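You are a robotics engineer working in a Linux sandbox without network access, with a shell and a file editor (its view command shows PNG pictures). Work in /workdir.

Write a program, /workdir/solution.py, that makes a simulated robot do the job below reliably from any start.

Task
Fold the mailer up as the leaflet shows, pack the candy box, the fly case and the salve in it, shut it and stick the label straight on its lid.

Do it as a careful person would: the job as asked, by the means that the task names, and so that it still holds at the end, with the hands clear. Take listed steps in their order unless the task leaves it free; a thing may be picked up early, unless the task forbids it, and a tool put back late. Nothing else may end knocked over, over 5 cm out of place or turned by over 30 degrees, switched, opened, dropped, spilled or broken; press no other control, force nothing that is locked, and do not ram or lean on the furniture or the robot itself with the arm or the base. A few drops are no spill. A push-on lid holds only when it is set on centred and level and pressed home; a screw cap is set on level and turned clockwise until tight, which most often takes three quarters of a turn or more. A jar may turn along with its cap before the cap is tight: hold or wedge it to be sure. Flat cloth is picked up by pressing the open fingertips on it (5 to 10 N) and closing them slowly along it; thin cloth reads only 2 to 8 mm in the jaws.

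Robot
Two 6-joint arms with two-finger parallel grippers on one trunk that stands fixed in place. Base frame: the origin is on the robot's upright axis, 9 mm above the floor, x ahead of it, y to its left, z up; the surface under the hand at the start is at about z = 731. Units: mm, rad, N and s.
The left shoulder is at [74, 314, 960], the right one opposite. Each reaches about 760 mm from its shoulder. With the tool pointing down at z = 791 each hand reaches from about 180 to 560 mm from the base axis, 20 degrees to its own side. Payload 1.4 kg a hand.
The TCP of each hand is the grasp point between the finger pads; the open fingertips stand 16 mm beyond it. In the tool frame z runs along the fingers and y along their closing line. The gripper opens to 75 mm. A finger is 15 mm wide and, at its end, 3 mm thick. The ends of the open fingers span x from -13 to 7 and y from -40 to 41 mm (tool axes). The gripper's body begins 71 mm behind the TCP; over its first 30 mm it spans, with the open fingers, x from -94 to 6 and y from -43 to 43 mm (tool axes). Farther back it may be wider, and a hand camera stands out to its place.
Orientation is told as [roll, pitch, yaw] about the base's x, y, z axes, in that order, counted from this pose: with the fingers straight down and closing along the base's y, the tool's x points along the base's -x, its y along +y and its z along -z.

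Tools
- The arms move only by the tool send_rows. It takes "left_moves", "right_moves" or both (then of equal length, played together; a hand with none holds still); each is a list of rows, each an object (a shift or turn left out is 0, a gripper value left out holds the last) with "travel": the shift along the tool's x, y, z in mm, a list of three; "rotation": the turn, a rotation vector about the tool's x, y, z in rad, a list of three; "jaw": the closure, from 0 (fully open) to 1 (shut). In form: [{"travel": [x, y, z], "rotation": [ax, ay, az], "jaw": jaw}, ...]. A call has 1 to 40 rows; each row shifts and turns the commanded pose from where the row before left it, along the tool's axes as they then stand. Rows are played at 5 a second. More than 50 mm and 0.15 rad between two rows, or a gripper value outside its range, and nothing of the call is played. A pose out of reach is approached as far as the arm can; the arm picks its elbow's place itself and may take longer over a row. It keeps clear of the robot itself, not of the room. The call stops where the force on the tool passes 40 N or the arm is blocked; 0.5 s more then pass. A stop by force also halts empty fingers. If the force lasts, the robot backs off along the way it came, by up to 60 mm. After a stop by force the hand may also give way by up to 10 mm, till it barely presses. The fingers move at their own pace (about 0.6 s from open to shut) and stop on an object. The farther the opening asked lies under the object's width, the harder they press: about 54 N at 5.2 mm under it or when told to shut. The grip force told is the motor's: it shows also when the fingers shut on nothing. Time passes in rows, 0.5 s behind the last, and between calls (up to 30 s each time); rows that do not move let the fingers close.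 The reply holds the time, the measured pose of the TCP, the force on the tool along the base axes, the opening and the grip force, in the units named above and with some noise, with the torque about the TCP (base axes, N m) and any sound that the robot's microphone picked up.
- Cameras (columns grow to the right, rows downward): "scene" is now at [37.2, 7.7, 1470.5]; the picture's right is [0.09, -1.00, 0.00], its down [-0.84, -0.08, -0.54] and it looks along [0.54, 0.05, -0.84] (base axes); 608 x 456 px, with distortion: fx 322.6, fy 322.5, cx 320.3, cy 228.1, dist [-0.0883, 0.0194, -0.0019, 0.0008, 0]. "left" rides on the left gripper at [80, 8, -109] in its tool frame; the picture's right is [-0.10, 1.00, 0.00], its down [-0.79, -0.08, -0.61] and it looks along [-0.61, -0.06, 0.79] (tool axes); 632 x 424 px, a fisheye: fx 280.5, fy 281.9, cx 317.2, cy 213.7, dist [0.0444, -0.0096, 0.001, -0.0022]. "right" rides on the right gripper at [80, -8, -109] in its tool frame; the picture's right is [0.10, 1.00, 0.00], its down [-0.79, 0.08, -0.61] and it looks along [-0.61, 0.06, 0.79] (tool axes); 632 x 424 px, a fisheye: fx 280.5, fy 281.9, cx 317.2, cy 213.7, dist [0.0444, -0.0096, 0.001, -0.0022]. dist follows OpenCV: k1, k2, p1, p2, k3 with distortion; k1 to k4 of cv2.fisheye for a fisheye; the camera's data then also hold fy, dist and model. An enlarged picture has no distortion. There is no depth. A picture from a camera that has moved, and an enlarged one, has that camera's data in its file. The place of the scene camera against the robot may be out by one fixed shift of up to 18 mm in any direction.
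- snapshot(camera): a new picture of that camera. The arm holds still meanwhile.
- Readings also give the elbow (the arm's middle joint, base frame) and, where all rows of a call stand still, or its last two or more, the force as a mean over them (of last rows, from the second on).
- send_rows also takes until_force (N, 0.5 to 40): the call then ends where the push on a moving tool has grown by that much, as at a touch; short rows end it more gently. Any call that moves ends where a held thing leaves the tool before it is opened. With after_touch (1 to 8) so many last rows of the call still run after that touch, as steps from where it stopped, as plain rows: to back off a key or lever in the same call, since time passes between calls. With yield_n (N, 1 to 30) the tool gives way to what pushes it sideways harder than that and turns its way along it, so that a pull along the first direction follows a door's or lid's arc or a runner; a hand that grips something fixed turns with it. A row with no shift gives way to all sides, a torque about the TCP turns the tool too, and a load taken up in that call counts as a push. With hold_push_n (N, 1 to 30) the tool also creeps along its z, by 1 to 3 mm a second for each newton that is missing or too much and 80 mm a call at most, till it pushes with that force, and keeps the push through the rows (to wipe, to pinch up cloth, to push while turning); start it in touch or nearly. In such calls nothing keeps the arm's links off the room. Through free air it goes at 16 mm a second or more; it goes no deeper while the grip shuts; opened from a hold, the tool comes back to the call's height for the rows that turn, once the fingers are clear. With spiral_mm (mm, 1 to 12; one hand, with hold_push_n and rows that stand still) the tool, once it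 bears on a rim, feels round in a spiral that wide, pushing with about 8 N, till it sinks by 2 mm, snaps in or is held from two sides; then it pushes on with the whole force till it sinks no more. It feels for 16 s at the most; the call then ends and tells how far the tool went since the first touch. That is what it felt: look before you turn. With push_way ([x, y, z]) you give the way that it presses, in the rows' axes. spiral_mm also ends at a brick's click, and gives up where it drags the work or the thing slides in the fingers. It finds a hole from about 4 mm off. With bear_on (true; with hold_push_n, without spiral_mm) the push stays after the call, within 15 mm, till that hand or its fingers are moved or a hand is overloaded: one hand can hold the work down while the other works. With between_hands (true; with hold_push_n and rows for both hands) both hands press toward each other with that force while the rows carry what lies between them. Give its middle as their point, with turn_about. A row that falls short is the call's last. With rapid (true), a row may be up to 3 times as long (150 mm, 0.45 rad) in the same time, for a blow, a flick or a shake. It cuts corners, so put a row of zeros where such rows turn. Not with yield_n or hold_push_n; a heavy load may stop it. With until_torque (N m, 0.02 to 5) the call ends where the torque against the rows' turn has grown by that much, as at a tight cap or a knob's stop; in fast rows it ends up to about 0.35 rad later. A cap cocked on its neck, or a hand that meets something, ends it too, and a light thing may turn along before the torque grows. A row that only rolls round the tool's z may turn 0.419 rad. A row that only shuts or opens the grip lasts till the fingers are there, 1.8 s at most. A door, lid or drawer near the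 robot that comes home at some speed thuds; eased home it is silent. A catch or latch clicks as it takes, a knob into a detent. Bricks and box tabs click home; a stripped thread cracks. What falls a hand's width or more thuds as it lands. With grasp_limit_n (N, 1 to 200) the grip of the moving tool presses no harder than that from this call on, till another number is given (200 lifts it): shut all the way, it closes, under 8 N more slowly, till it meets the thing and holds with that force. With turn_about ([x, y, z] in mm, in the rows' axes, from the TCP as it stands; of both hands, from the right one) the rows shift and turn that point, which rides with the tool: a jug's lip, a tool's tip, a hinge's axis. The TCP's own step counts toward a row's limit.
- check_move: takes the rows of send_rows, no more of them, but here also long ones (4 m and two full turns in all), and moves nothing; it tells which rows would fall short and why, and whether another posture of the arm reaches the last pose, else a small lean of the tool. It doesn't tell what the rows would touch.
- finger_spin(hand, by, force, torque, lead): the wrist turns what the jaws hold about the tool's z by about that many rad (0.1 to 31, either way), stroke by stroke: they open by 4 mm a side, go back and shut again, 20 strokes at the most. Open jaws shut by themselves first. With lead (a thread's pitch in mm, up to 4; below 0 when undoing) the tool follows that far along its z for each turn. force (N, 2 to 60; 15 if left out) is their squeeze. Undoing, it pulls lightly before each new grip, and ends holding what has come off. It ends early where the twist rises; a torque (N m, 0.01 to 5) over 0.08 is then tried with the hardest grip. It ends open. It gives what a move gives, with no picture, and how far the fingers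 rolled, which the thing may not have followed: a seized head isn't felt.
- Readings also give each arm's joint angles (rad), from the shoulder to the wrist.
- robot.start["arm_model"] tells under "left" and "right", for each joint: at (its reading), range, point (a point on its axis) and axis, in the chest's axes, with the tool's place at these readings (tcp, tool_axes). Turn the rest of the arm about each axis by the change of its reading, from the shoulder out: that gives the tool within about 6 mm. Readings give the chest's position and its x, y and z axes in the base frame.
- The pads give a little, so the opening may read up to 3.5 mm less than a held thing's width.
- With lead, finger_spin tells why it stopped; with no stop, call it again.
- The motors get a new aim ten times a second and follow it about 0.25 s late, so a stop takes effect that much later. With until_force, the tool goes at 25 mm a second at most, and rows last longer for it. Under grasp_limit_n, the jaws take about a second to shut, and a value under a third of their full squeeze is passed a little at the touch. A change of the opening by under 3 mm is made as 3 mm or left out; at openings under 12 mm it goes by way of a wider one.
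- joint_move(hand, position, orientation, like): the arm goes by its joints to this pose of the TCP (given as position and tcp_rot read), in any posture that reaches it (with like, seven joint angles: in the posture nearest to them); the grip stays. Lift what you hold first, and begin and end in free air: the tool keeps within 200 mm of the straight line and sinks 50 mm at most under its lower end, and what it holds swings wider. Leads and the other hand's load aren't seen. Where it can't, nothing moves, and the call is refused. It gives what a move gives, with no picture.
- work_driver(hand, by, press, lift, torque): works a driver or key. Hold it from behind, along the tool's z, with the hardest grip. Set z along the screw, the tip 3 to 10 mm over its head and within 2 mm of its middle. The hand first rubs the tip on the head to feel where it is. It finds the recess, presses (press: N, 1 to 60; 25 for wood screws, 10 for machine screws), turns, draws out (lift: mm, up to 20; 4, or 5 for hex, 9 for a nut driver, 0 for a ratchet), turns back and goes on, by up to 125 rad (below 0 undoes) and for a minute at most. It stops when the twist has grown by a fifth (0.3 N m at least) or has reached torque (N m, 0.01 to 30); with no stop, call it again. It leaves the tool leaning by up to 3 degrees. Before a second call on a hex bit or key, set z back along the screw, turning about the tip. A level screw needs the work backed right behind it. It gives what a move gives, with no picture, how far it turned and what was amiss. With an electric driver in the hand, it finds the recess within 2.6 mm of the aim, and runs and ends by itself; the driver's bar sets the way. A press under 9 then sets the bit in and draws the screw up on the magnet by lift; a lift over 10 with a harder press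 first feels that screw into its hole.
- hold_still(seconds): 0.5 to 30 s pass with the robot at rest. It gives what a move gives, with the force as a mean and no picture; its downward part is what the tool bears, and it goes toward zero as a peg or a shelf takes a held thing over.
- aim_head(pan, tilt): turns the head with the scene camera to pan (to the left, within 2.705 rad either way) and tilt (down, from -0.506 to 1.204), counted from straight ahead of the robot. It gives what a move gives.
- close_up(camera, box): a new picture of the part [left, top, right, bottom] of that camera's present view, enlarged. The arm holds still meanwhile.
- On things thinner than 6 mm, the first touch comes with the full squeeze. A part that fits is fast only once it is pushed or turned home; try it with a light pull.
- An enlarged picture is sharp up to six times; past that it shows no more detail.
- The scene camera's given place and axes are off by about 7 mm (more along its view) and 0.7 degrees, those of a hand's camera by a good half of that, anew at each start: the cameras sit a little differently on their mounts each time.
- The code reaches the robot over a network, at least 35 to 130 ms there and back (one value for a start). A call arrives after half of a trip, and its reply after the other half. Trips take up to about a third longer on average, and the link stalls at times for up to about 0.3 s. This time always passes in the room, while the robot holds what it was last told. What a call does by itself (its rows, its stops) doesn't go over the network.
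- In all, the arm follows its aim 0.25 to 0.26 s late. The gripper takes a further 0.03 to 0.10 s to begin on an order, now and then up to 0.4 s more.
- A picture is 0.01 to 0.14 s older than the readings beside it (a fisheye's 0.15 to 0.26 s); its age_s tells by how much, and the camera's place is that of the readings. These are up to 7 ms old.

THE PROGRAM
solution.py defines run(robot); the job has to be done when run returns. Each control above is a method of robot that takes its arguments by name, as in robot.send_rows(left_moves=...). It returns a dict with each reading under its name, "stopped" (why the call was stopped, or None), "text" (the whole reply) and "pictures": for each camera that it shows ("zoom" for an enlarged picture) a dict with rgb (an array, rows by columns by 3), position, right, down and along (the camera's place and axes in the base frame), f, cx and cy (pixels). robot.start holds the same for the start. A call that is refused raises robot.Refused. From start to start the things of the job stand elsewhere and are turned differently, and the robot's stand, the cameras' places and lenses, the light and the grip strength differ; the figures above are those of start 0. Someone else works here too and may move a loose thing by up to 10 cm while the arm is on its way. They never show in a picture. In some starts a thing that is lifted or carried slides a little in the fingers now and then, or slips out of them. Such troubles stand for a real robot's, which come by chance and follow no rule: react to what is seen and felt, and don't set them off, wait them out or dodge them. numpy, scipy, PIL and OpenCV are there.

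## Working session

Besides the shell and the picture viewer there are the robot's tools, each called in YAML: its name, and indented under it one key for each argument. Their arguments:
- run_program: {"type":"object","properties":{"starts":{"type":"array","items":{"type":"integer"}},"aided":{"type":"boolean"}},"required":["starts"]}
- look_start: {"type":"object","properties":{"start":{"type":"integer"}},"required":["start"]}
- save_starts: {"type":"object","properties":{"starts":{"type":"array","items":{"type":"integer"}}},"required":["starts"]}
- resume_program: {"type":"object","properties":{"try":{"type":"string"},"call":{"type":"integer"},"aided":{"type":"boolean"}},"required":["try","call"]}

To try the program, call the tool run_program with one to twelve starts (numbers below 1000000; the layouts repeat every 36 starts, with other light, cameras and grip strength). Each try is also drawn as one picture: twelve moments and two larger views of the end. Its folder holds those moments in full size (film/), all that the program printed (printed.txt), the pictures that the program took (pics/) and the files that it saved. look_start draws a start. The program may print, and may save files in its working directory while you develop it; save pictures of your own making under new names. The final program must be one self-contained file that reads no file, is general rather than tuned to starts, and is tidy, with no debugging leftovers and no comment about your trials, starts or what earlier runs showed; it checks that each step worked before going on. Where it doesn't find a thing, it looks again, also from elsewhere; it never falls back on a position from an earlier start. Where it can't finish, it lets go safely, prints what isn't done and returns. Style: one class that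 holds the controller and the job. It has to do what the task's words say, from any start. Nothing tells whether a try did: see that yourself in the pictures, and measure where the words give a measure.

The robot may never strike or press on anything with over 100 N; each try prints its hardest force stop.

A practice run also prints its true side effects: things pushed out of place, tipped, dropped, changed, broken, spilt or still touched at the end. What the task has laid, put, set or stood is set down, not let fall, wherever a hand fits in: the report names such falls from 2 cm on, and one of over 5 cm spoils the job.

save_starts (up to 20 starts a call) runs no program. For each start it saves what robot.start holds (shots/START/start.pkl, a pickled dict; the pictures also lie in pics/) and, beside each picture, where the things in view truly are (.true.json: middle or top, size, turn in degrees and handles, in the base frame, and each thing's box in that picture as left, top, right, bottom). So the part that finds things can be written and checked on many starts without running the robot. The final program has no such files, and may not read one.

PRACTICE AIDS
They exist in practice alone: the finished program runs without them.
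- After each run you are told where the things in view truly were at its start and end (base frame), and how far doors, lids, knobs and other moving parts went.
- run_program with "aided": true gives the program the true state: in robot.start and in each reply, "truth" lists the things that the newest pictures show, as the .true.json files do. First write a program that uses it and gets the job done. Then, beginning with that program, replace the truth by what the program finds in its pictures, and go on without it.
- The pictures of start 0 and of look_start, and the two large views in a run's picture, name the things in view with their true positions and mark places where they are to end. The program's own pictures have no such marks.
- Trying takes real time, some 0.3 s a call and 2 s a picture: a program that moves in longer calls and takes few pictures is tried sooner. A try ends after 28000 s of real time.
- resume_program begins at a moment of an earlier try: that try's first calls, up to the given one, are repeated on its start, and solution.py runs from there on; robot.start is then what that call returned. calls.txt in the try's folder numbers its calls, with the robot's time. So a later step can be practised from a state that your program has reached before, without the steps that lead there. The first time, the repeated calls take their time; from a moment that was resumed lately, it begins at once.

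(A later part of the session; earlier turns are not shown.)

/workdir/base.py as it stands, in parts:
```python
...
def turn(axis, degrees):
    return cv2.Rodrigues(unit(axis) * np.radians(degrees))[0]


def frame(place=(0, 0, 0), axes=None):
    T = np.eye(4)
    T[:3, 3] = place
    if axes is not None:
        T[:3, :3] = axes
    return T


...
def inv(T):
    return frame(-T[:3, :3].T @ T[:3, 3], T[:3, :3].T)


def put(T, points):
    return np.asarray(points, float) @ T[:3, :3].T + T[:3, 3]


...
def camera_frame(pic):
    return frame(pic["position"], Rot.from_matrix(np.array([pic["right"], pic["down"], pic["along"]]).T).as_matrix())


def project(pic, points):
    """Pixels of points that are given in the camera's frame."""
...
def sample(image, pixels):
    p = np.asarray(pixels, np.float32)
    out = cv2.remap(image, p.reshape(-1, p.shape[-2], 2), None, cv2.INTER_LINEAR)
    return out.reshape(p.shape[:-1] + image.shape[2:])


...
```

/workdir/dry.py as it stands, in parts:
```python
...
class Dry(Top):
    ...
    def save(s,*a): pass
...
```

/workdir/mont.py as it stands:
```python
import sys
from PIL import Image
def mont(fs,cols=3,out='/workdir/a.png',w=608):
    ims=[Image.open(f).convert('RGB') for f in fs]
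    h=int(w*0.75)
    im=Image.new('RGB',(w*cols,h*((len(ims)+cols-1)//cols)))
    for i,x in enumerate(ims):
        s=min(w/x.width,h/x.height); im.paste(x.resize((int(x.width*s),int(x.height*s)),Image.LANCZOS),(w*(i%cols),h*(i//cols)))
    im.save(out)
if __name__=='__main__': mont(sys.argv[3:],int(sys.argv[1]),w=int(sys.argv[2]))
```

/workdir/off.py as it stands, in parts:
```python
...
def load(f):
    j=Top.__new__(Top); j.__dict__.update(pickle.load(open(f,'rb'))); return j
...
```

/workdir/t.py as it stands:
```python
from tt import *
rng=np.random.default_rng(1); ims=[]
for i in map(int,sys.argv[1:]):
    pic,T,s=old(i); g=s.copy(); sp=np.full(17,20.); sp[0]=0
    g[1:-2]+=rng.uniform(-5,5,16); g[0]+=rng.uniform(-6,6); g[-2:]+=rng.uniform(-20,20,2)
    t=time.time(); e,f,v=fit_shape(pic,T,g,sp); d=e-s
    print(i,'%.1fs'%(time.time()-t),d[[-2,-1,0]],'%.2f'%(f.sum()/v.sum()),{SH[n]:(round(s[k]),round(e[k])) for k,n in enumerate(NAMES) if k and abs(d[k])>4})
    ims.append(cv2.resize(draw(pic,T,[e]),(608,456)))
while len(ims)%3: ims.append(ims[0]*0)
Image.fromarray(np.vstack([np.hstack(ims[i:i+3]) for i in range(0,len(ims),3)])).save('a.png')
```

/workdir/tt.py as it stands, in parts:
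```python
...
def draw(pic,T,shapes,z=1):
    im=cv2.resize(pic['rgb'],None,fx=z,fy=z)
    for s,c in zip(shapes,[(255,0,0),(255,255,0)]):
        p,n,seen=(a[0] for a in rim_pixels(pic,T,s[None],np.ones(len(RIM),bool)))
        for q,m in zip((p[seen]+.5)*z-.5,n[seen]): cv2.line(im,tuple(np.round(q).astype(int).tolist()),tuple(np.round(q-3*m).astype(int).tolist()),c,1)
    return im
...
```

View /workdir/a.png

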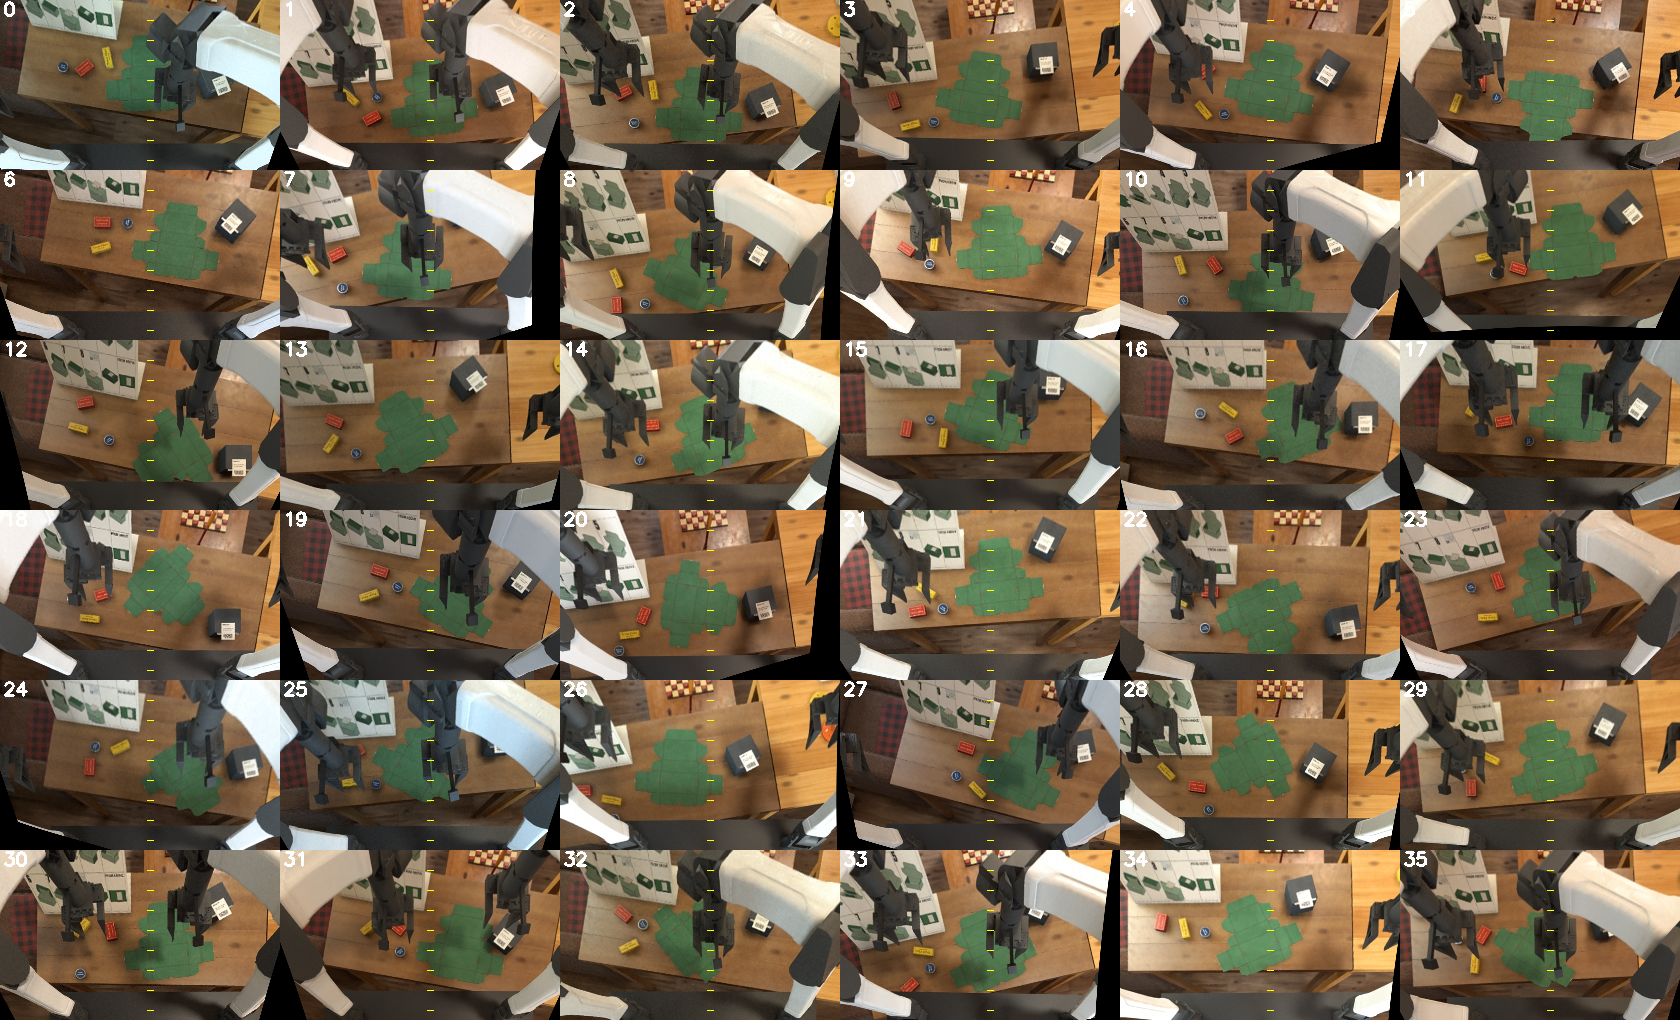

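```bash
cd /workdir && sed -i 's/np.ones(len(RIM),bool)))$/np.ones(len(RIM),bool))); seen=seen>0/' tt.py && python3 t.py 12 30 337 370 571 602 357 586; python3 -c "
import json
for t in json.load(open('shots/3/pics/000_scene.true.json'))['things']:
    if not t['name'].startswith('mailer '): print(t)
print()
for s in range(36):
    T={t['name']:t for c in ('left','right','scene') for t in json.load(open(f'shots/{s}/pics/000_{c}.true.json'))['things']}
    print(s,*['%s(%.0f,%.0f,%.0f)'%(n[:2] if n!='label feeder' else 'FE',*t['centre'][:2],t.get('yaw',0)) for n,t in sorted(T.items()) if not n.startswith('mailer ') and n!='label' and 'centre' in t])
"
```

```text
12 0.7s [0.  0.1 0.1] 0.82 {}
30 0.6s [ 1.5 -0.2 -0.3] 0.78 {'B': (39, 43), 'lid': (1, -10), 'Lbe': (0, 4), 'Rfe': (0, -6), 'Rw': (0, -5)}
337 0.7s [2.2 0.4 0.3] 0.81 {'Lbe': (89, 79), 'Lt': (87, 94), 'Li': (92, 101), 'Ri': (68, 75)}
370 0.7s [ 1.6 -0.   0.6] 0.94 {'Lfe': (89, 80), 'Lbe': (89, 79), 'Lt': (87, 96), 'Li': (92, 99), 'Rfe': (89, 98), 'Rbe': (89, 94), 'Rt': (87, 91), 'Ri': (93, 102)}
571 0.7s [1.1 0.1 1.1] 0.94 {'Lw': (93, 78), 'Lt': (87, 99), 'Rbe': (89, 78), 'Rt': (85, 95), 'Ri': (94, 99)}
602 0.7s [ 1.  -0.4 -0.5] 0.95 {'Lbe': (89, 77), 'Lt': (87, 95), 'Li': (92, 102), 'Rfe': (89, 94), 'Rbe': (89, 79), 'Rt': (85, 91), 'Ri': (94, 100)}
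357 0.7s [ 0.8 -0.2  0.7] 0.85 {'Lfe': (89, 80), 'Lbe': (89, 78), 'Rfe': (89, 97), 'Rbe': (89, 93), 'Rt': (87, 94), 'Ri': (93, 100)}
586 0.7s [0.9 0.6 1.1] 0.92 {'Lfe': (89, 96), 'Lt': (87, 96), 'Li': (92, 98), 'Rfe': (89, 95), 'Rbe': (89, 98), 'Rw': (94, 83), 'Rt': (85, 93), 'Ri': (94, 100)}
{'name': 'mailer', 'centre': [372.0, 61.0, 732.0], 'size': [186.0, 103.0, 3.0], 'yaw': -98.0, 'tilt': 0, 'foot_top_z': [730.0, 733.0], 'box': [303, 199, 380, 256]}
{'name': 'candy box', 'centre': [373.0, 482.0, 739.0], 'size': [80.0, 48.0, 17.0], 'yaw': 21.0, 'tilt': 0, 'foot_top_z': [730.0, 747.0], 'box': [194, 175, 215, 201]}
{'name': 'fly case', 'centre': [251.0, 395.0, 739.0], 'size': [95.0, 36.0, 17.0], 'yaw': -74.0, 'tilt': 0, 'foot_top_z': [730.0, 747.0], 'box': [194, 224, 231, 238]}
{'name': 'salve', 'centre': [270.0, 281.0, 739.0], 'size': [49.0, 49.0, 17.0], 'yaw': -98.0, 'tilt': 0, 'foot_top_z': [730.0, 747.0], 'box': [244, 227, 263, 245]}
{'name': 'label', 'centre': [517.0, -245.0, 806.0], 'size': [60.0, 75.0, 0.0], 'yaw': -83.0, 'tilt': 0, 'foot_top_z': [805.0, 806.0], 'box': [455, 183, 479, 210]}
{'name': 'label feeder', 'centre': [563.0, -239.0, 768.0], 'size': [120.0, 118.0, 75.0], 'yaw': -83.0, 'tilt': 0, 'foot_top_z': [730.0, 805.0], 'box': [435, 164, 488, 214]}

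0 ca(550,343,-52) fl(601,231,12) FE(470,-269,-68) ma(456,27,-88) sa(554,446,72)
1 ca(303,291,119) fl(405,400,48) ma(334,-14,-82) sa(405,266,-130)
2 ca(430,409,-62) fl(444,262,-171) ma(307,38,-93) sa(282,352,-90)
3 ca(373,482,21) fl(251,395,-74) FE(563,-239,-83) ma(372,61,-98) sa(270,281,-98)
4 ca(530,332,128) fl(339,345,-138) FE(506,-241,-122) ma(414,31,-102) sa(320,243,101)
5 ca(473,353,178) fl(376,476,159) FE(514,-282,-59) ma(421,7,82) sa(400,273,-21)
6 ca(623,238,-91) fl(500,245,-75) FE(600,-394,-132) ma(468,-123,-98) sa(618,113,170)
7 ca(433,466,-62) fl(376,590,-144) ma(339,132,-94) sa(272,436,0)
8 ca(226,449,-177) fl(357,449,23) ma(342,111,-113) sa(232,308,-109)
9 ca(498,421,57) fl(532,279,175) FE(517,-345,-120) ma(466,-45,-86) sa(419,302,92)
10 ca(415,274,-145) fl(414,445,19) ma(273,-8,-99) sa(239,427,33)
11 ca(409,145,-107) fl(465,305,105) ma(480,-120,-83) sa(382,256,66)
12 ca(579,344,101) fl(452,378,75) ma(359,-144,32) sa(391,224,124)
13 ca(485,464,-112) fl(376,481,-34) FE(659,-178,-53) ma(385,66,-61) sa(328,358,35)
14 ca(472,299,94) fl(440,457,1) ma(369,-6,-67) sa(303,353,158)
15 ca(434,415,169) fl(387,235,173) ma(463,20,-108) sa(477,297,90)
16 ca(424,178,118) fl(552,206,54) ma(433,-141,-69) sa(535,342,81)
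17 ca(456,235,-80) fl(526,382,-32) ma(477,-100,-93) sa(362,114,2)
18 ca(462,242,107) fl(342,308,84) FE(305,-344,-90) ma(539,-32,137) sa(438,392,-99)
19 ca(559,244,-108) fl(441,296,109) ma(394,-104,-121) sa(482,156,-123)
20 ca(382,320,157) fl(289,389,-84) FE(416,-229,-77) ma(445,122,171) sa(212,439,-88)
21 ca(390,359,100) fl(488,316,59) ma(489,-39,-84) sa(400,233,55)
22 ca(479,310,88) fl(453,425,-22) FE(319,-309,-79) ma(411,75,114) sa(304,334,101)
23 ca(525,254,19) fl(348,304,93) ma(459,-22,-72) sa(494,386,110)
24 ca(474,316,177) fl(572,164,-65) ma(486,-141,122) sa(572,287,165)
25 ca(541,368,-60) fl(396,387,99) ma(448,85,-117) sa(386,269,-102)
26 ca(338,628,91) fl(291,487,-102) FE(475,-139,-63) ma(377,163,-93) sa(197,473,-144)
27 ca(559,110,72) fl(350,54,-135) ma(401,-152,-116) sa(420,158,12)
28 ca(338,345,-98) fl(410,492,44) FE(438,-229,-120) ma(503,26,27) sa(227,289,-144)
29 ca(336,391,1) fl(482,298,-116) ma(408,-18,-73) sa(434,437,-89)
30 ca(474,203,11) fl(490,342,-38) ma(360,-78,-84) sa(271,348,93)
31 ca(496,157,-129) fl(498,289,130) FE(441,-360,-127) ma(351,-152,-100) sa(376,140,-51)
32 ca(563,441,-130) fl(404,411,117) ma(426,133,-141) sa(510,342,-152)
33 ca(213,401,134) fl(383,340,84) ma(339,0,-66) sa(301,304,8)
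34 ca(538,513,-11) fl(507,399,-168) FE(637,-163,-76) ma(419,33,-67) sa(486,297,29)
35 ca(484,330,-31) fl(344,369,175) ma(383,83,-121) sa(464,450,-63)
```

```bash
cd /workdir && cat > t.py <<'EOF'
exec(open('base.py').read())
import pickle,json
from PIL import Image
np.set_printoptions(precision=2,suppress=True,linewidth=200)
rows={n:[] for n in ('candy box','fly case','salve','label')}; cols={n:[] for n in [*rows,'wood']}
for s in range(36):
    st=pickle.load(open(f'shots/{s}/start.pkl','rb')); pic=st['pictures']['scene']
    T={t['name']:t for t in json.load(open(f'shots/{s}/pics/000_scene.true.json'))['things']}
    for n in rows:
        if n in T:
            l,t,r,b=T[n]['box']; u,v=(l+r)//2,(t+b)//2
            rows[n].append(cv2.resize(cv2.getRectSubPix(pic['rgb'],(48,48),(u,v)),None,fx=2,fy=2,interpolation=cv2.INTER_CUBIC))
            cols[n].append(np.median(pic['rgb'][v-3:v+4,u-3:u+4].reshape(-1,3),0))
            if n=='salve': cols['wood'].append(np.median(pic['rgb'][v-20:v+20,u-20:u+20].reshape(-1,3),0))
for n,c in cols.items():
    c=np.array(c)+8.; print(n,len(c),'R',np.percentile(c[:,0],[0,10,50,90,100]),'lnG/R',np.percentile(np.log(c[:,1]/c[:,0]),[0,10,50,90,100]),'lnB/G',np.percentile(np.log(c[:,2]/c[:,1]),[0,10,50,90,100]))
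Image.fromarray(np.vstack([np.hstack((r+[r[0]*0]*20)[:16]) for r in rows.values()])).save('a.png')
EOF
python3 t.py; ls runs/*/pics/*scene.png | awk -F/ '{print $2"/"$4}' | grep -v /000_ | tr '\n' ' '
```

```text
004_start6/045_scene.png 004_start6/049_scene.png 004_start6/054_scene.png 004_start6/058_scene.png 004_start6/062_scene.png 004_start6/067_scene.png 006_start1/006_scene.png 026_start29/005_scene.png 039_start0/006_scene.png 039_start21/005_scene.png 039_start23/006_scene.png 039_start6/005_scene.png 039_start65/006_scene.png 039_start9/006_scene.png 059_start29/005_scene.png 059_start36/005_scene.png 059_start45/006_scene.png Traceback (most recent call last):
  File "/workdir/t.py", line 11, in <module>
    l,t,r,b=T[n]['box']; u,v=(l+r)//2,(t+b)//2
            ~~~~^^^^^^^
KeyError: 'box'
```

View /workdir/a.png

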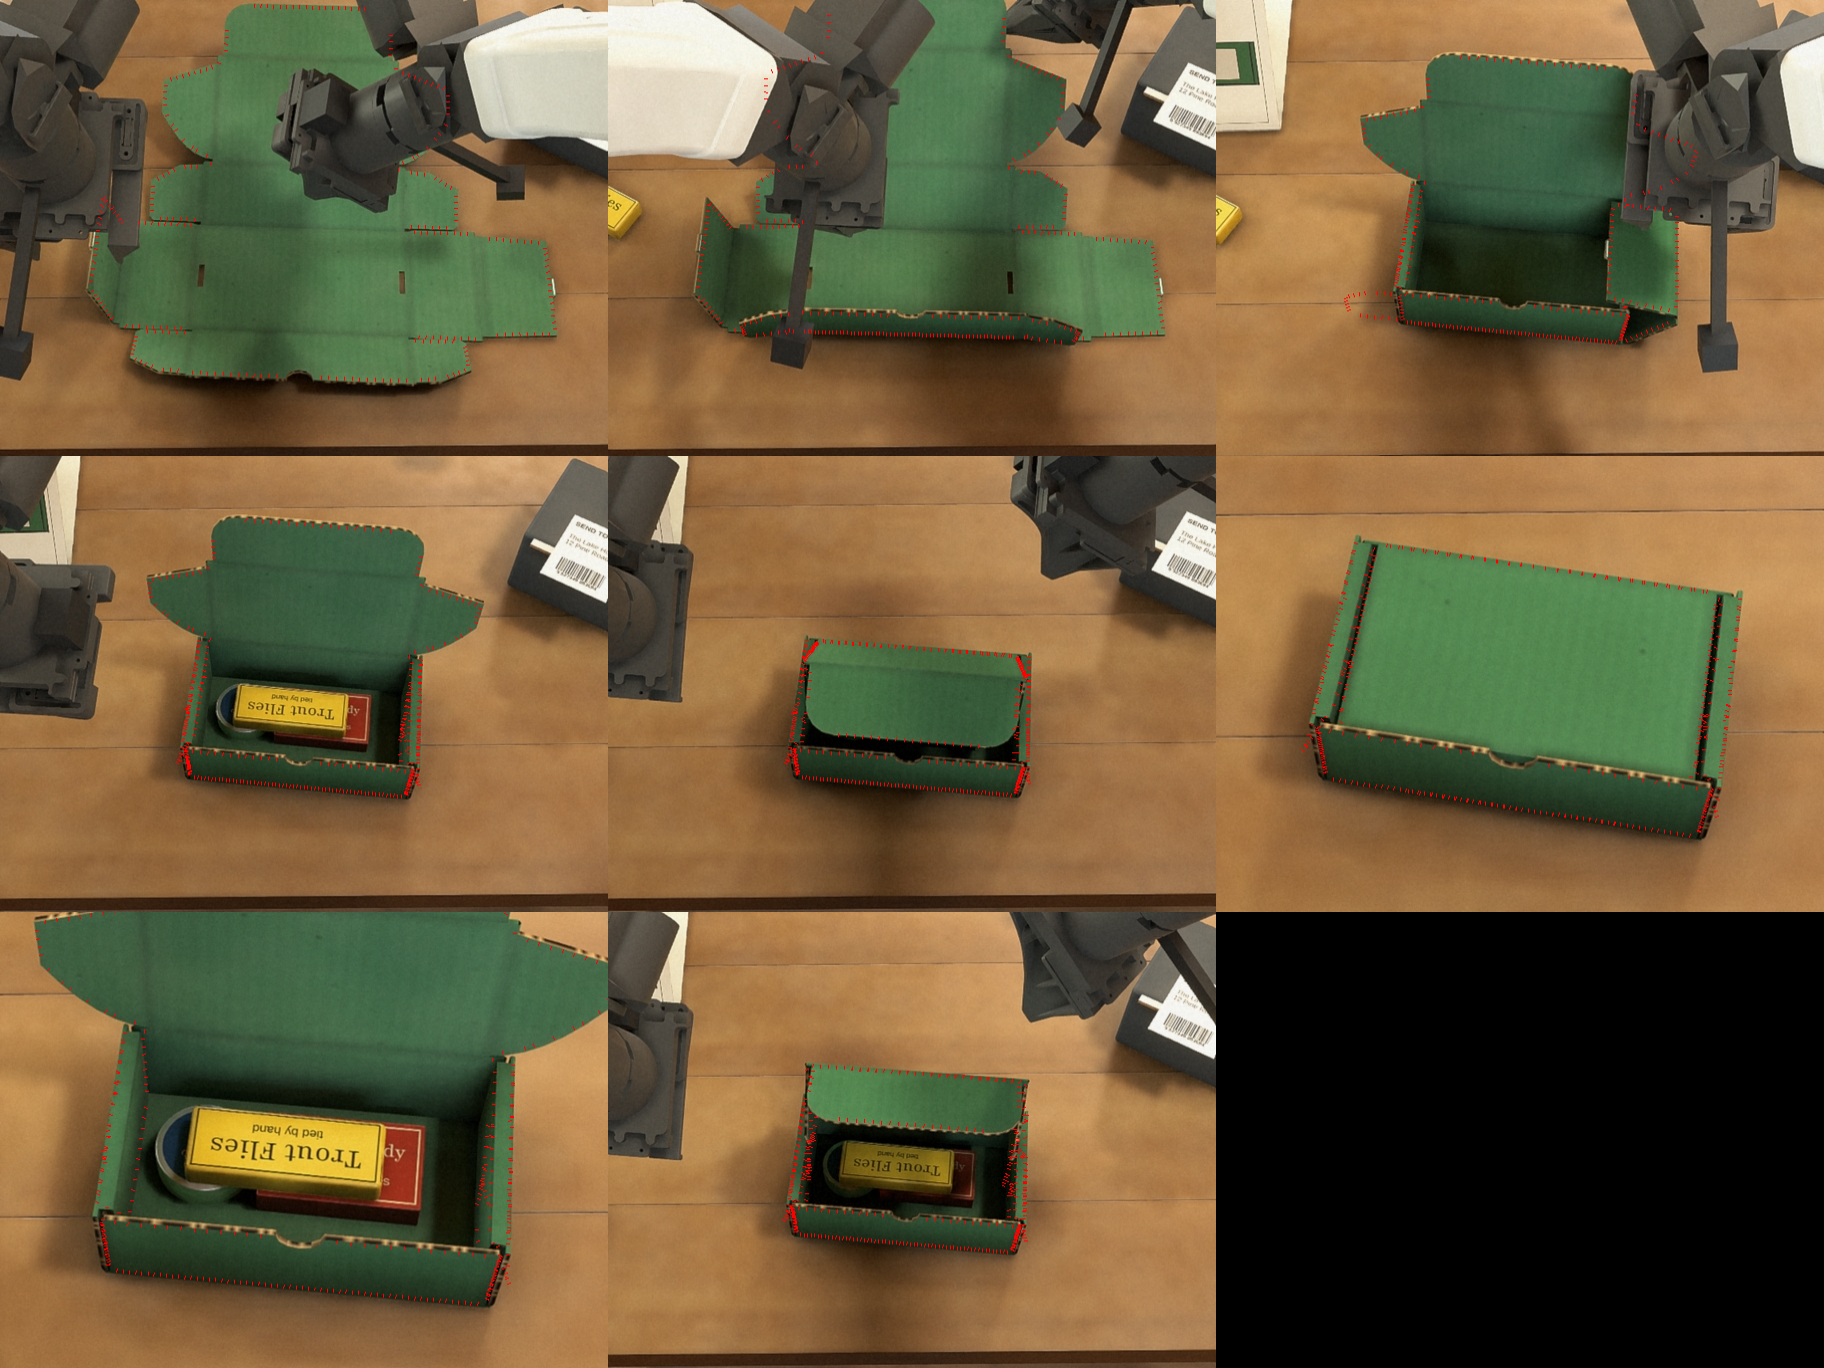

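```bash
cd /workdir && rm a.png; sed -i "s/if n in T:/if 'box' in T.get(n,{}):/" t.py && python3 t.py && python3 -c "
import mont
mont.mont(['runs/'+f for f in '006_start1/pics/006_scene.png 039_start0/pics/006_scene.png 039_start21/pics/005_scene.png 039_start23/pics/006_scene.png 039_start6/pics/005_scene.png 039_start9/pics/006_scene.png'.split()],3,'b.png',500)"
```

```text
candy box 36 R [ 71. 140. 166. 201. 246.] lnG/R [-1.16 -1.1  -0.91 -0.67 -0.09] lnB/G [-0.59 -0.51 -0.37 -0.26 -0.08]
fly case 35 R [ 51.  156.  187.  214.6 254. ] lnG/R [-0.3  -0.27 -0.23 -0.16  0.  ] lnB/G [-1.31 -1.25 -1.09 -0.91 -0.04]
salve 35 R [ 42.   63.8  86.  104.2 132. ] lnG/R [-0.25 -0.02  0.07  0.14  0.25] lnB/G [-0.34 -0.02  0.08  0.17  0.25]
label 33 R [182. 224. 250. 263. 263.] lnG/R [-0.14 -0.07 -0.05 -0.    0.07] lnB/G [-0.17 -0.15 -0.11 -0.05  0.  ]
wood 35 R [ 73.   92.4 123.  144.3 179. ] lnG/R [-0.36 -0.34 -0.28 -0.2  -0.12] lnB/G [-0.45 -0.42 -0.36 -0.24 -0.17]
```

View /workdir/a.png

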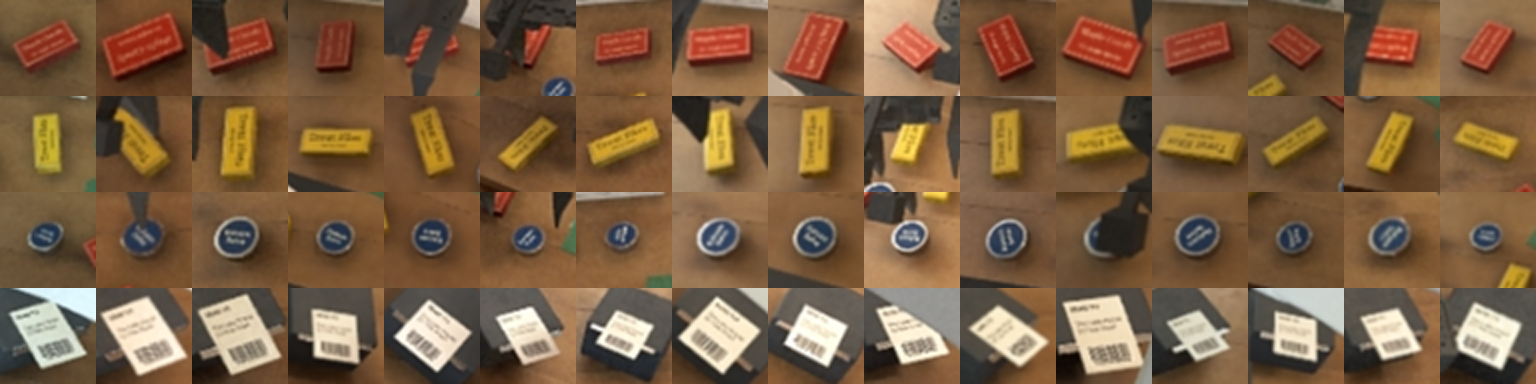

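View /workdir/b.png

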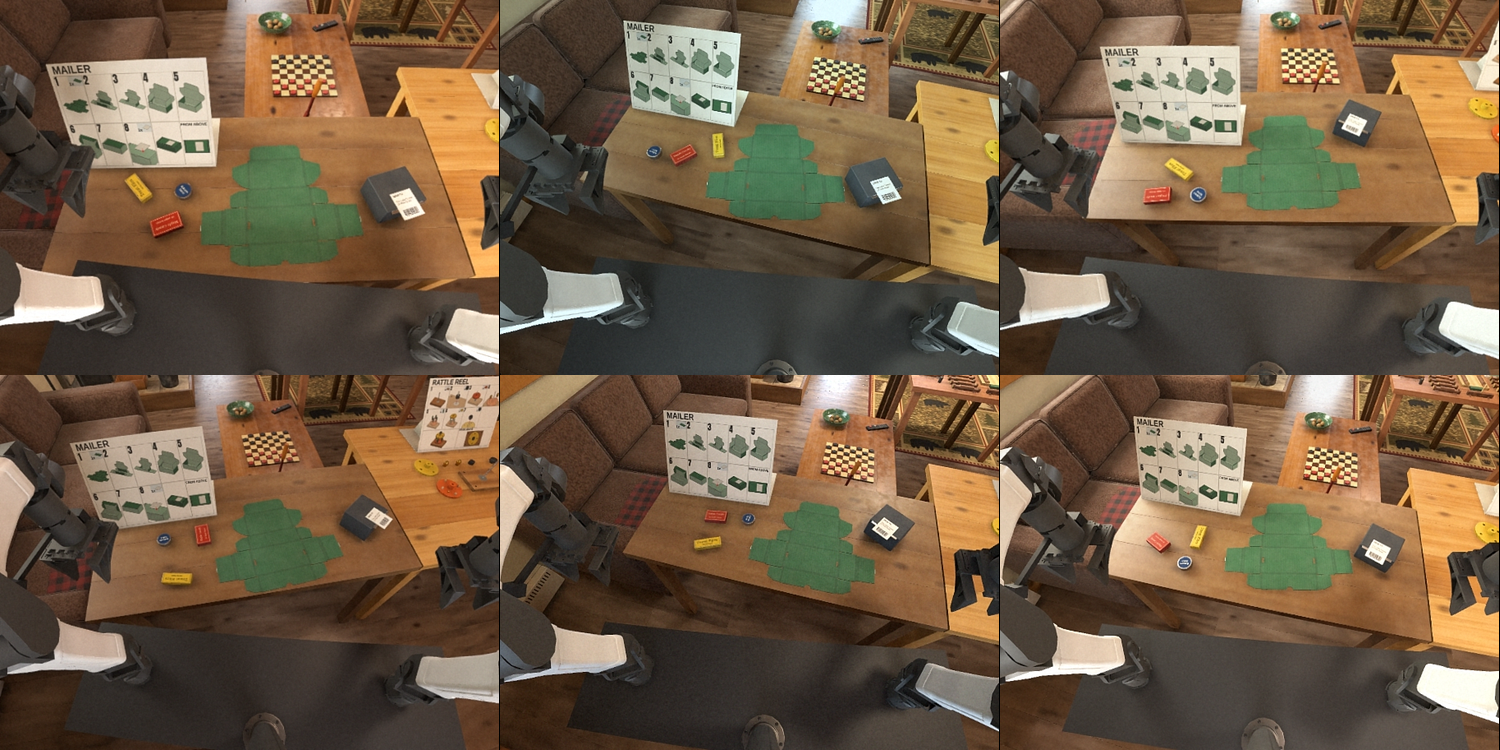

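```bash
cd /workdir && cat > things.py <<'EOF'
# Length and width of each thing's coloured patch, and the height at which the patch's middle is seen.
PATCHES = {"candy box": (84, 53, 8), "fly case": (97, 41, 8), "salve": (43, 43, 15.5), "label": (75, 60, 73.5)}


def top_view(pic, plane, half, cell):
    """The picture laid on the plane z = 0 of a frame: log colours, and each cell's place in the world."""
    ticks = np.arange(-half, half + cell / 2, cell)
    x, y = np.meshgrid(ticks, ticks)
    places = put(plane, np.dstack([x, y, 0 * x]))
    return np.log(sample(pic["rgb"], project(pic, put(pic["T"], places))) + np.float32(8)), places


def disc(size):
    return cv2.getStructuringElement(cv2.MORPH_ELLIPSE, (1 + 2 * round(size / 2),) * 2)


def coloured(name, view, wood):
    """Which cells have the colour of this thing, judged against the table's."""
    r, g, b = np.moveaxis(view - wood, -1, 0)
    if name == "candy box":
        return r - g > 0.32
    if name == "fly case":
        return (g - b > 0.42) & (np.abs(g - r - 0.1) < 0.22)
    if name == "salve":
        return (b - r > 0.85) & (b - g > 0.42)
    return (b > 0.65) & (b - r > 0.25) & (g - r < 0.45)


def find_patch(pic, name, plane, half, wood):
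    """The frame, on the plane, of the patch that is most like this thing (x along its length), or None."""
    cell = max(half / 250, 0.5)
    view, places = top_view(pic, plane, half, cell)
    mask = cv2.morphologyEx(coloured(name, view, wood).astype(np.uint8), cv2.MORPH_CLOSE, disc(3 / cell))
    cv2.drawContours(mask, cv2.findContours(mask, cv2.RETR_EXTERNAL, cv2.CHAIN_APPROX_SIMPLE)[0], -1, 1, -1)
    mask = cv2.morphologyEx(mask, cv2.MORPH_OPEN, disc(16 / cell))
    best = (22, None)
    for contour in cv2.findContours(mask, cv2.RETR_EXTERNAL, cv2.CHAIN_APPROX_SIMPLE)[0]:
        centre, size, angle = cv2.minAreaRect(places[contour[:, 0, 1], contour[:, 0, 0], :2].astype(np.float32))
        miss = np.linalg.norm(np.sort(size)[::-1] + cell - PATCHES[name][:2])
        if miss < best[0]:
            best = (miss, frame([*centre, plane[2, 3]], turn([0, 0, 1], (angle + 90 * (size[0] > size[1])) % 180 - 90)), size)
    pic['dbg']=best
    return best[1]


def find_leaflet(pic, height, wood):
    """Points round the part of the table that the leaflet stands on or hides."""
    view, places = top_view(pic, frame([750, 350, height]), 400, 5)
    r, g, b = np.moveaxis(view - wood, -1, 0)
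    mask = cv2.morphologyEx(((b > 0.4) & (b - r > 0.35) & (g - r < 0.45)).astype(np.uint8), cv2.MORPH_OPEN, disc(2))
    contours = [c for c in cv2.findContours(mask, cv2.RETR_EXTERNAL, cv2.CHAIN_APPROX_NONE)[0] if cv2.contourArea(c) > 1000]
    rim = np.vstack([c[::2, 0] for c in contours] + [np.zeros((0, 2), int)])
    return places[rim[:, 1], rim[:, 0]]


def find_table_edge(pic, near):
    """A frame on the table's front edge (x into the table), which lies before the point near."""
    best = (-np.inf, None)
    for angle in range(-20, 21):
        plane = frame(near, turn([0, 0, 1], angle)) @ frame([-200, 0, 0])
        red = top_view(pic, plane, 400, 4)[0][:, 55:135, 0]
        rise = np.clip(red[:, 4:] - red[:, :-4], -0.5, 0.5).mean(0)
        if rise.max() > best[0]:
            best = (rise.max(), plane @ frame([4 * (rise.argmax() - 43), 0, 0]))
    return best[1]


def wood_colour(pic, near):
    view = top_view(pic, frame(near), 200, 5)[0].reshape(-1, 3)
    return np.median(view[view[:, 0] > view[:, 1] + 0.08], 0)
EOF
cat > t.py <<'EOF'
for f in ('base.py','card.py','vis.py','things.py'): exec(open(f).read())
import pickle,json
from PIL import Image
np.set_printoptions(precision=2,suppress=True,linewidth=200)
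ims=[]; LAY={}
for s in range(36):
    st=pickle.load(open(f'shots/{s}/start.pkl','rb')); pic=st['pictures']['scene']; pic['T']=inv(camera_frame(pic))
    T={t['name']:t for c in ('left','right','scene') for t in json.load(open(f'shots/{s}/pics/000_{c}.true.json'))['things']}
    m=T['mailer']; box=frame(m['centre'],turn([0,0,1],m['yaw']+90)); z=m['centre'][2]; mid=put(box,[38,0,0])
    wood=wood_colour(pic,mid)
    x,y=np.meshgrid(np.arange(900,50,-5.),np.arange(750,-650,-5.),indexing='ij')
    o=sample(pic['rgb'],project(pic,put(pic['T'],np.dstack([x,y,0*x+z])))).copy(); px=lambda p:(int((750-p[1])/5),int((900-p[0])/5))
    out=[]
    for n in PATCHES:
        F=find_patch(pic,n,frame([450,100,z+PATCHES[n][2]]),650,wood)
        if F is None: out.append(n[:2]+':--'); continue
        d=np.linalg.norm(F[:2,3]-T[n]['centre'][:2]); cv2.circle(o,px(F[:,3]),2,(0,255,255),-1)
        out.append(n[:2]+':%.0f'%pic['dbg'][0]+('!%.0f'%d if d>30 else ''))
    lf=find_leaflet(pic,z,wood)
    for p in lf: cv2.circle(o,px(p),1,(255,0,0))
    E=find_table_edge(pic,mid); cv2.line(o,px(put(E,[0,-400,0])),px(put(E,[0,400,0])),(0,255,0))
    L=put(inv(E),lf); c=L[np.argmin(L[:,0]+L[:,1])] if len(L) else np.zeros(3)
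    LAY[s]=dict(T=T,E=E,leaf=lf,box=box)
    print(s,*out,'edge %.0f %.0f'%(put(inv(E),mid)[0],np.degrees(np.arctan2(E[1,0],E[0,0]))),'leaf %.0f %.0f'%tuple(c[:2]),'label %.0f %.0f'%tuple(put(inv(E),T['label']['centre'])[:2]))
    cv2.putText(o,str(s),(3,15),0,.6,(255,255,255),2); ims.append(o)
Image.fromarray(np.vstack([np.hstack(ims[i:i+6]) for i in range(0,36,6)])).save('a.png'); pickle.dump(LAY,open('lay.pkl','wb'))
EOF
rm a.png; python3 t.py
```

```text
0 ca:10 fl:8 sa:4 la:-- edge 168 -9 leaf 349 177 label 151 -321
1 ca:6 fl:7 sa:-- la:9 edge 180 2 leaf 330 194 label 180 -318
2 ca:12!625 fl:9 sa:-- la:-- edge 164 -1 leaf 0 0 label 163 -322
3 ca:4 fl:3 sa:4 la:8 edge 200 -1 leaf 297 216 label 313 -299
4 ca:-- fl:9 sa:3 la:12!33 edge 228 -6 leaf 354 131 label 270 -237
5 ca:22 fl:6 sa:5 la:6 edge 132 -6 leaf 350 242 label 256 -307
6 ca:4 fl:12 sa:6 la:11 edge 168 -10 leaf 339 206 label 269 -220
7 ca:11!41 fl:14!42 sa:-- la:7!686 edge 108 12 leaf 355 183 label 278 -308
8 ca:7 fl:8 sa:6 la:7 edge 184 6 leaf 328 195 label 204 -327
9 ca:-- fl:-- sa:5 la:5 edge 216 -8 leaf -1 512 label 229 -282
10 ca:12 fl:7 sa:-- la:-- edge 124 0 leaf 0 0 label 287 -277
11 ca:2 fl:-- sa:-- la:9 edge 136 9 leaf 286 164 label 203 -276
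12 ca:13 fl:12 sa:-- la:-- edge 136 -15 leaf 0 0 label 107 -285
13 ca:7 fl:7 sa:6 la:15 edge 152 3 leaf 339 186 label 340 -301
14 ca:17 fl:-- sa:8 la:-- edge 152 8 leaf 344 211 label 255 -310
15 ca:4 fl:5 sa:5 la:-- edge 164 1 leaf 332 139 label 245 -281
16 ca:6 fl:7 sa:-- la:9 edge 168 -8 leaf 341 178 label 179 -298
17 ca:9!31 fl:-- sa:-- la:14!42 edge 208 -4 leaf 345 192 label 181 -269
18 ca:-- fl:3 sa:-- la:5 edge 288 -10 leaf 343 162 label 88 -324
19 ca:5 fl:7 sa:4 la:9 edge 156 -11 leaf 355 226 label 249 -268
20 ca:4 fl:9 sa:-- la:5 edge 264 1 leaf 299 220 label 190 -322
21 ca:3 fl:-- sa:1 la:11 edge 184 4 leaf 284 158 label 301 -207
22 ca:-- fl:-- sa:3 la:11 edge 192 -1 leaf 349 118 label 97 -379
23 ca:14 fl:9 sa:-- la:-- edge 148 14 leaf 0 0 label 166 -359
24 ca:5 fl:13 sa:11 la:11 edge 188 -9 leaf 342 248 label 203 -277
25 ca:-- fl:-- sa:5!391 la:-- edge 172 5 leaf 324 99 label 191 -376
26 ca:22 fl:9 sa:-- la:12 edge 212 2 leaf 290 226 label 220 -321
27 ca:2 fl:4 sa:3 la:8 edge 216 -13 leaf 342 207 label 329 -245
28 ca:6 fl:13!30 sa:2 la:7 edge 272 -1 leaf 307 241 label 190 -267
29 ca:2 fl:14 sa:-- la:13 edge 148 5 leaf 329 227 label 257 -242
30 ca:10 fl:-- sa:6 la:19!32 edge 164 -1 leaf 353 182 label 294 -217
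31 ca:-- fl:-- sa:2 la:4!383 edge 172 -9 leaf 350 229 label 215 -169
32 ca:13 fl:13 sa:-- la:-- edge 180 -9 leaf 352 100 label 262 -308
33 ca:7 fl:11 sa:-- la:-- edge 176 12 leaf 344 184 label 307 -237
34 ca:-- fl:5 sa:6 la:13 edge 152 1 leaf 347 199 label 287 -224
35 ca:10 fl:2 sa:-- la:-- edge 168 3 leaf 0 0 label 219 -343
```

View /workdir/a.png

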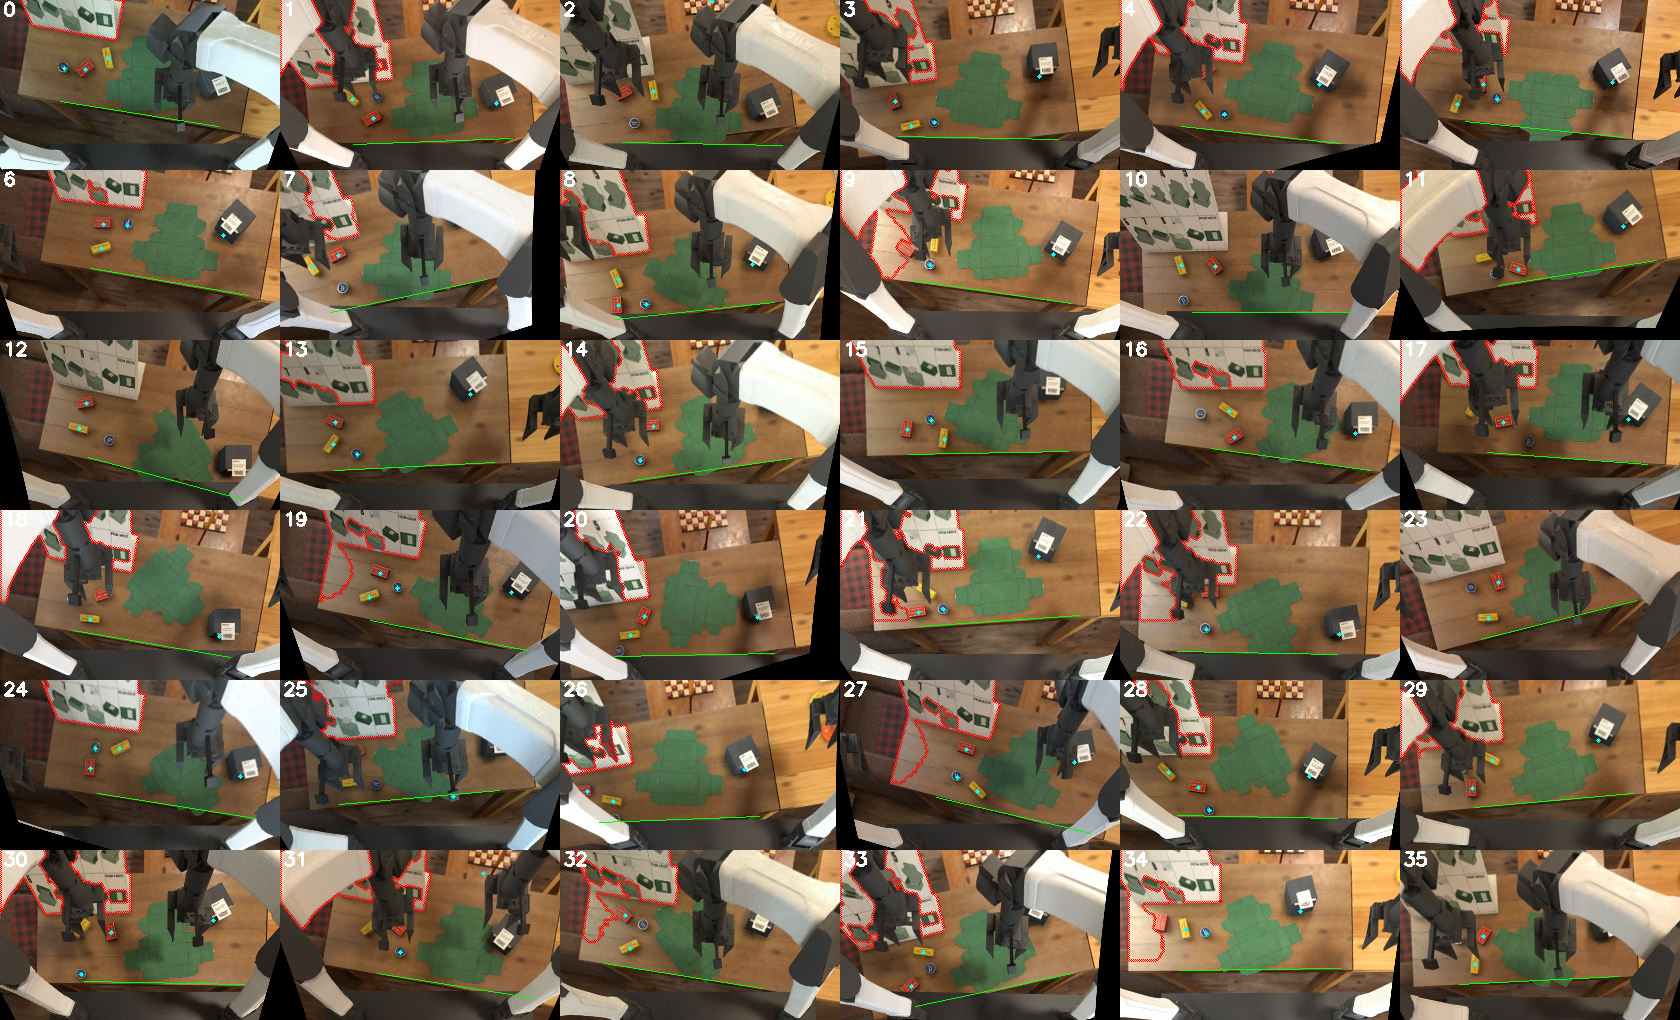

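```bash
cd /workdir && cat > things.py <<'EOF'
# For each thing: the length and width of its patch, the height at which the patch's middle is seen,
# what sets its log colour apart, and the range in which the border to its surroundings may lie.
PATCHES = {
    "candy box": ((82, 52), 8, lambda r, g, b: r - np.maximum(g, b), (0.2, 1.1)),
    "fly case": ((96, 40), 8, lambda r, g, b: np.minimum(r, g) - b, (0.3, 1.4)),
    "salve": ((46, 44), 15, lambda r, g, b: b - np.maximum(r, g), (-0.35, 0.3)),
    "label": ((75, 60), 73.5, lambda r, g, b: np.minimum(r, b), (4.3, 5.5)),
}


def top_view(pic, plane, halves, cell):
    """The picture laid on the plane z = 0 of a frame: log colours, and each cell's place in the world."""
    x, y = np.meshgrid(*[np.arange(-half, half + cell / 2, cell) for half in halves])
    places = put(plane, np.dstack([x, y, 0 * x]))
    return np.log(sample(pic["rgb"], project(pic, put(pic["T"], places))) + np.float32(8)), places


def disc(size):
    return cv2.getStructuringElement(cv2.MORPH_ELLIPSE, (1 + 2 * round(size / 2),) * 2)


def find_patch(pic, name, plane, halves, slack=14):
    """The frame on the plane (x along the length) of the patch that has this thing's size at the most borders."""
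    cell = max(max(halves) / 330, 0.5)
    size, _, tint, borders = PATCHES[name]
    view, places = top_view(pic, plane, halves, cell)
    view, hits = tint(*np.moveaxis(view, -1, 0)), []
    for border in np.linspace(*borders, 16):
        mask = cv2.morphologyEx((view > border).astype(np.uint8), cv2.MORPH_CLOSE, disc(3 / cell))
        for contour in cv2.findContours(mask, cv2.RETR_LIST, cv2.CHAIN_APPROX_SIMPLE)[0]:
            if cv2.contourArea(contour) * cell**2 < np.prod(size):
                cv2.drawContours(mask, [contour], 0, 1, -1)
        mask = cv2.morphologyEx(mask, cv2.MORPH_OPEN, disc(20 / cell))
        for contour in cv2.findContours(mask, cv2.RETR_LIST, cv2.CHAIN_APPROX_SIMPLE)[0]:
            centre, sides, angle = cv2.minAreaRect(places[contour[:, 0, 1], contour[:, 0, 0], :2].astype(np.float32))
            full = cv2.contourArea(contour) * cell**2 > 0.72 * np.prod(sides)
            if full and np.linalg.norm(np.sort(sides)[::-1] + cell - size) < slack:
                hits.append([*centre, (angle + 90 * (sides[0] > sides[1])) % 180 - 90])
    groups = [[other for other in hits if np.linalg.norm(np.subtract(other, hit)[:2]) < 10] for hit in hits[::-1]]
    group = max(groups, key=len, default=[])
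    pic['dbg']=len(group)
    if len(group) < 2:
        return None
    x, y, angle = group[len(group) // 2]
    return frame([x, y, plane[2, 3]], turn([0, 0, 1], angle))


def find_table(pic, near):
    """A frame on the table's front edge (x into the table), which lies before the point near."""
    best = (-np.inf, None)
    for angle in range(-20, 21):
        plane = frame(near, turn([0, 0, 1], angle)) @ frame([-220, 0, 0])
        red = top_view(pic, plane, (160, 400), 4)[0][..., 0]
        rise = np.clip(red[:, 4:] - red[:, :-4], -0.5, 0.5).mean(0)
        if rise.max() > best[0]:
            best = (rise.max(), plane @ frame([4 * (rise.argmax() - 38), 0, 0]))
    return best[1]


def find_leaflet(pic, table):
    """A frame at the right front corner of the white leaflet, which stands at the table's back."""
    best = (-np.inf, None)
    for angle in range(-12, 13, 3):
        plane = table @ frame([380, 250, 0], turn([0, 0, 1], angle))
        view, places = top_view(pic, plane, (200, 300), 4)
        white = view.min(2)
        front, side = (np.clip(np.roll(white, -n, axis) - np.roll(white, n, axis), -0.6, 0.6) for n, axis in ((2, 1), (3, 0)))
        score = (cv2.blur(front, (1, 50), anchor=(0, 0)) - cv2.blur(front, (1, 12), anchor=(0, 11))
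                 + 0.5 * cv2.blur(side, (15, 1), anchor=(0, 0)))[:-50, :-15]
        row, column = np.unravel_index(score.argmax(), score.shape)
        if score.max() > best[0]:
            best = (score.max(), frame(places[row, column], plane[:3, :3]))
    return best[1]
EOF
python3 - <<'EOF'
s=open('t.py').read()
s=s.replace("wood=wood_colour(pic,mid)","E=find_table(pic,mid)").replace("frame([450,100,z+PATCHES[n][2]]),650,wood","E@frame([230,0,PATCHES[n][1]]),(280,700)").replace("pic['dbg'][0]","pic['dbg']").replace("d>30","d>45")
s=s.replace("lf=find_leaflet(pic,z,wood)","LF=find_leaflet(pic,E); lf=put(LF,[(0,y,0) for y in range(0,420,10)]+[(x,0,0) for x in range(0,130,10)])").replace("E=find_table_edge(pic,mid); ","").replace("leaf=lf","leaf=LF")
s=s.replace(",'edge %.0f %.0f'%(put(inv(E),mid)[0],np.degrees(np.arctan2(E[1,0],E[0,0]))),'leaf %.0f %.0f'%tuple(c[:2]),'label %.0f %.0f'%tuple(put(inv(E),T['label']['centre'])[:2]))",",end=' | ')")
open('t.py','w').write(s)
EOF
rm a.png; time python3 t.py
```

```text
0 ca:5 fl:3 sa:12 la:2 | 1 ca:6 fl:4 sa:9 la:13 | 2 ca:4!325 fl:6 sa:9 la:12 | 3 ca:4 fl:6 sa:11 la:11 | 4 ca:-- fl:4 sa:12 la:11 | 5 ca:-- fl:2 sa:13 la:7 | 6 ca:4 fl:3 sa:10 la:10 | 7 ca:3 fl:2 sa:12 la:-- | 8 ca:6 fl:4 sa:11 la:12 | 9 ca:2 fl:-- sa:11 la:11 | 10 ca:7 fl:4 sa:12 la:4 | 11 ca:7 fl:6!1147 sa:2 la:11 | 12 ca:5 fl:5 sa:13 la:5 | 13 ca:3 fl:3 sa:11 la:8 | 14 ca:-- fl:-- sa:11 la:-- | 15 ca:5 fl:5 sa:12 la:8 | 16 ca:5 fl:4 sa:9 la:10 | 17 ca:6 fl:-- sa:9 la:8 | 18 ca:-- fl:6 sa:3 la:11 | 19 ca:4 fl:4 sa:14 la:12 | 20 ca:8 fl:6 sa:7 la:9 | 21 ca:5 fl:-- sa:12 la:8 | 22 ca:-- fl:-- sa:10 la:6 | 23 ca:5 fl:7 sa:13 la:-- | 24 ca:5 fl:3 sa:12 la:9 | 25 ca:-- fl:-- sa:14 la:-- | 26 ca:3 fl:4 sa:-- la:10 | 27 ca:6 fl:6 sa:15 la:12 | 28 ca:6 fl:2 sa:12 la:11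 | 29 ca:5 fl:5 sa:3!118 la:8 | 30 ca:7 fl:-- sa:12 la:9 | 31 ca:3 fl:-- sa:11 la:12 | 32 ca:2 fl:3 sa:8 la:2 | 33 ca:4 fl:5 sa:11 la:-- | 34 ca:2 fl:4 sa:11 la:8 | 35 ca:6 fl:5 sa:6!523 la:-- | 
real	0m10.961s
user	0m10.359s
sys	0m1.718s
```

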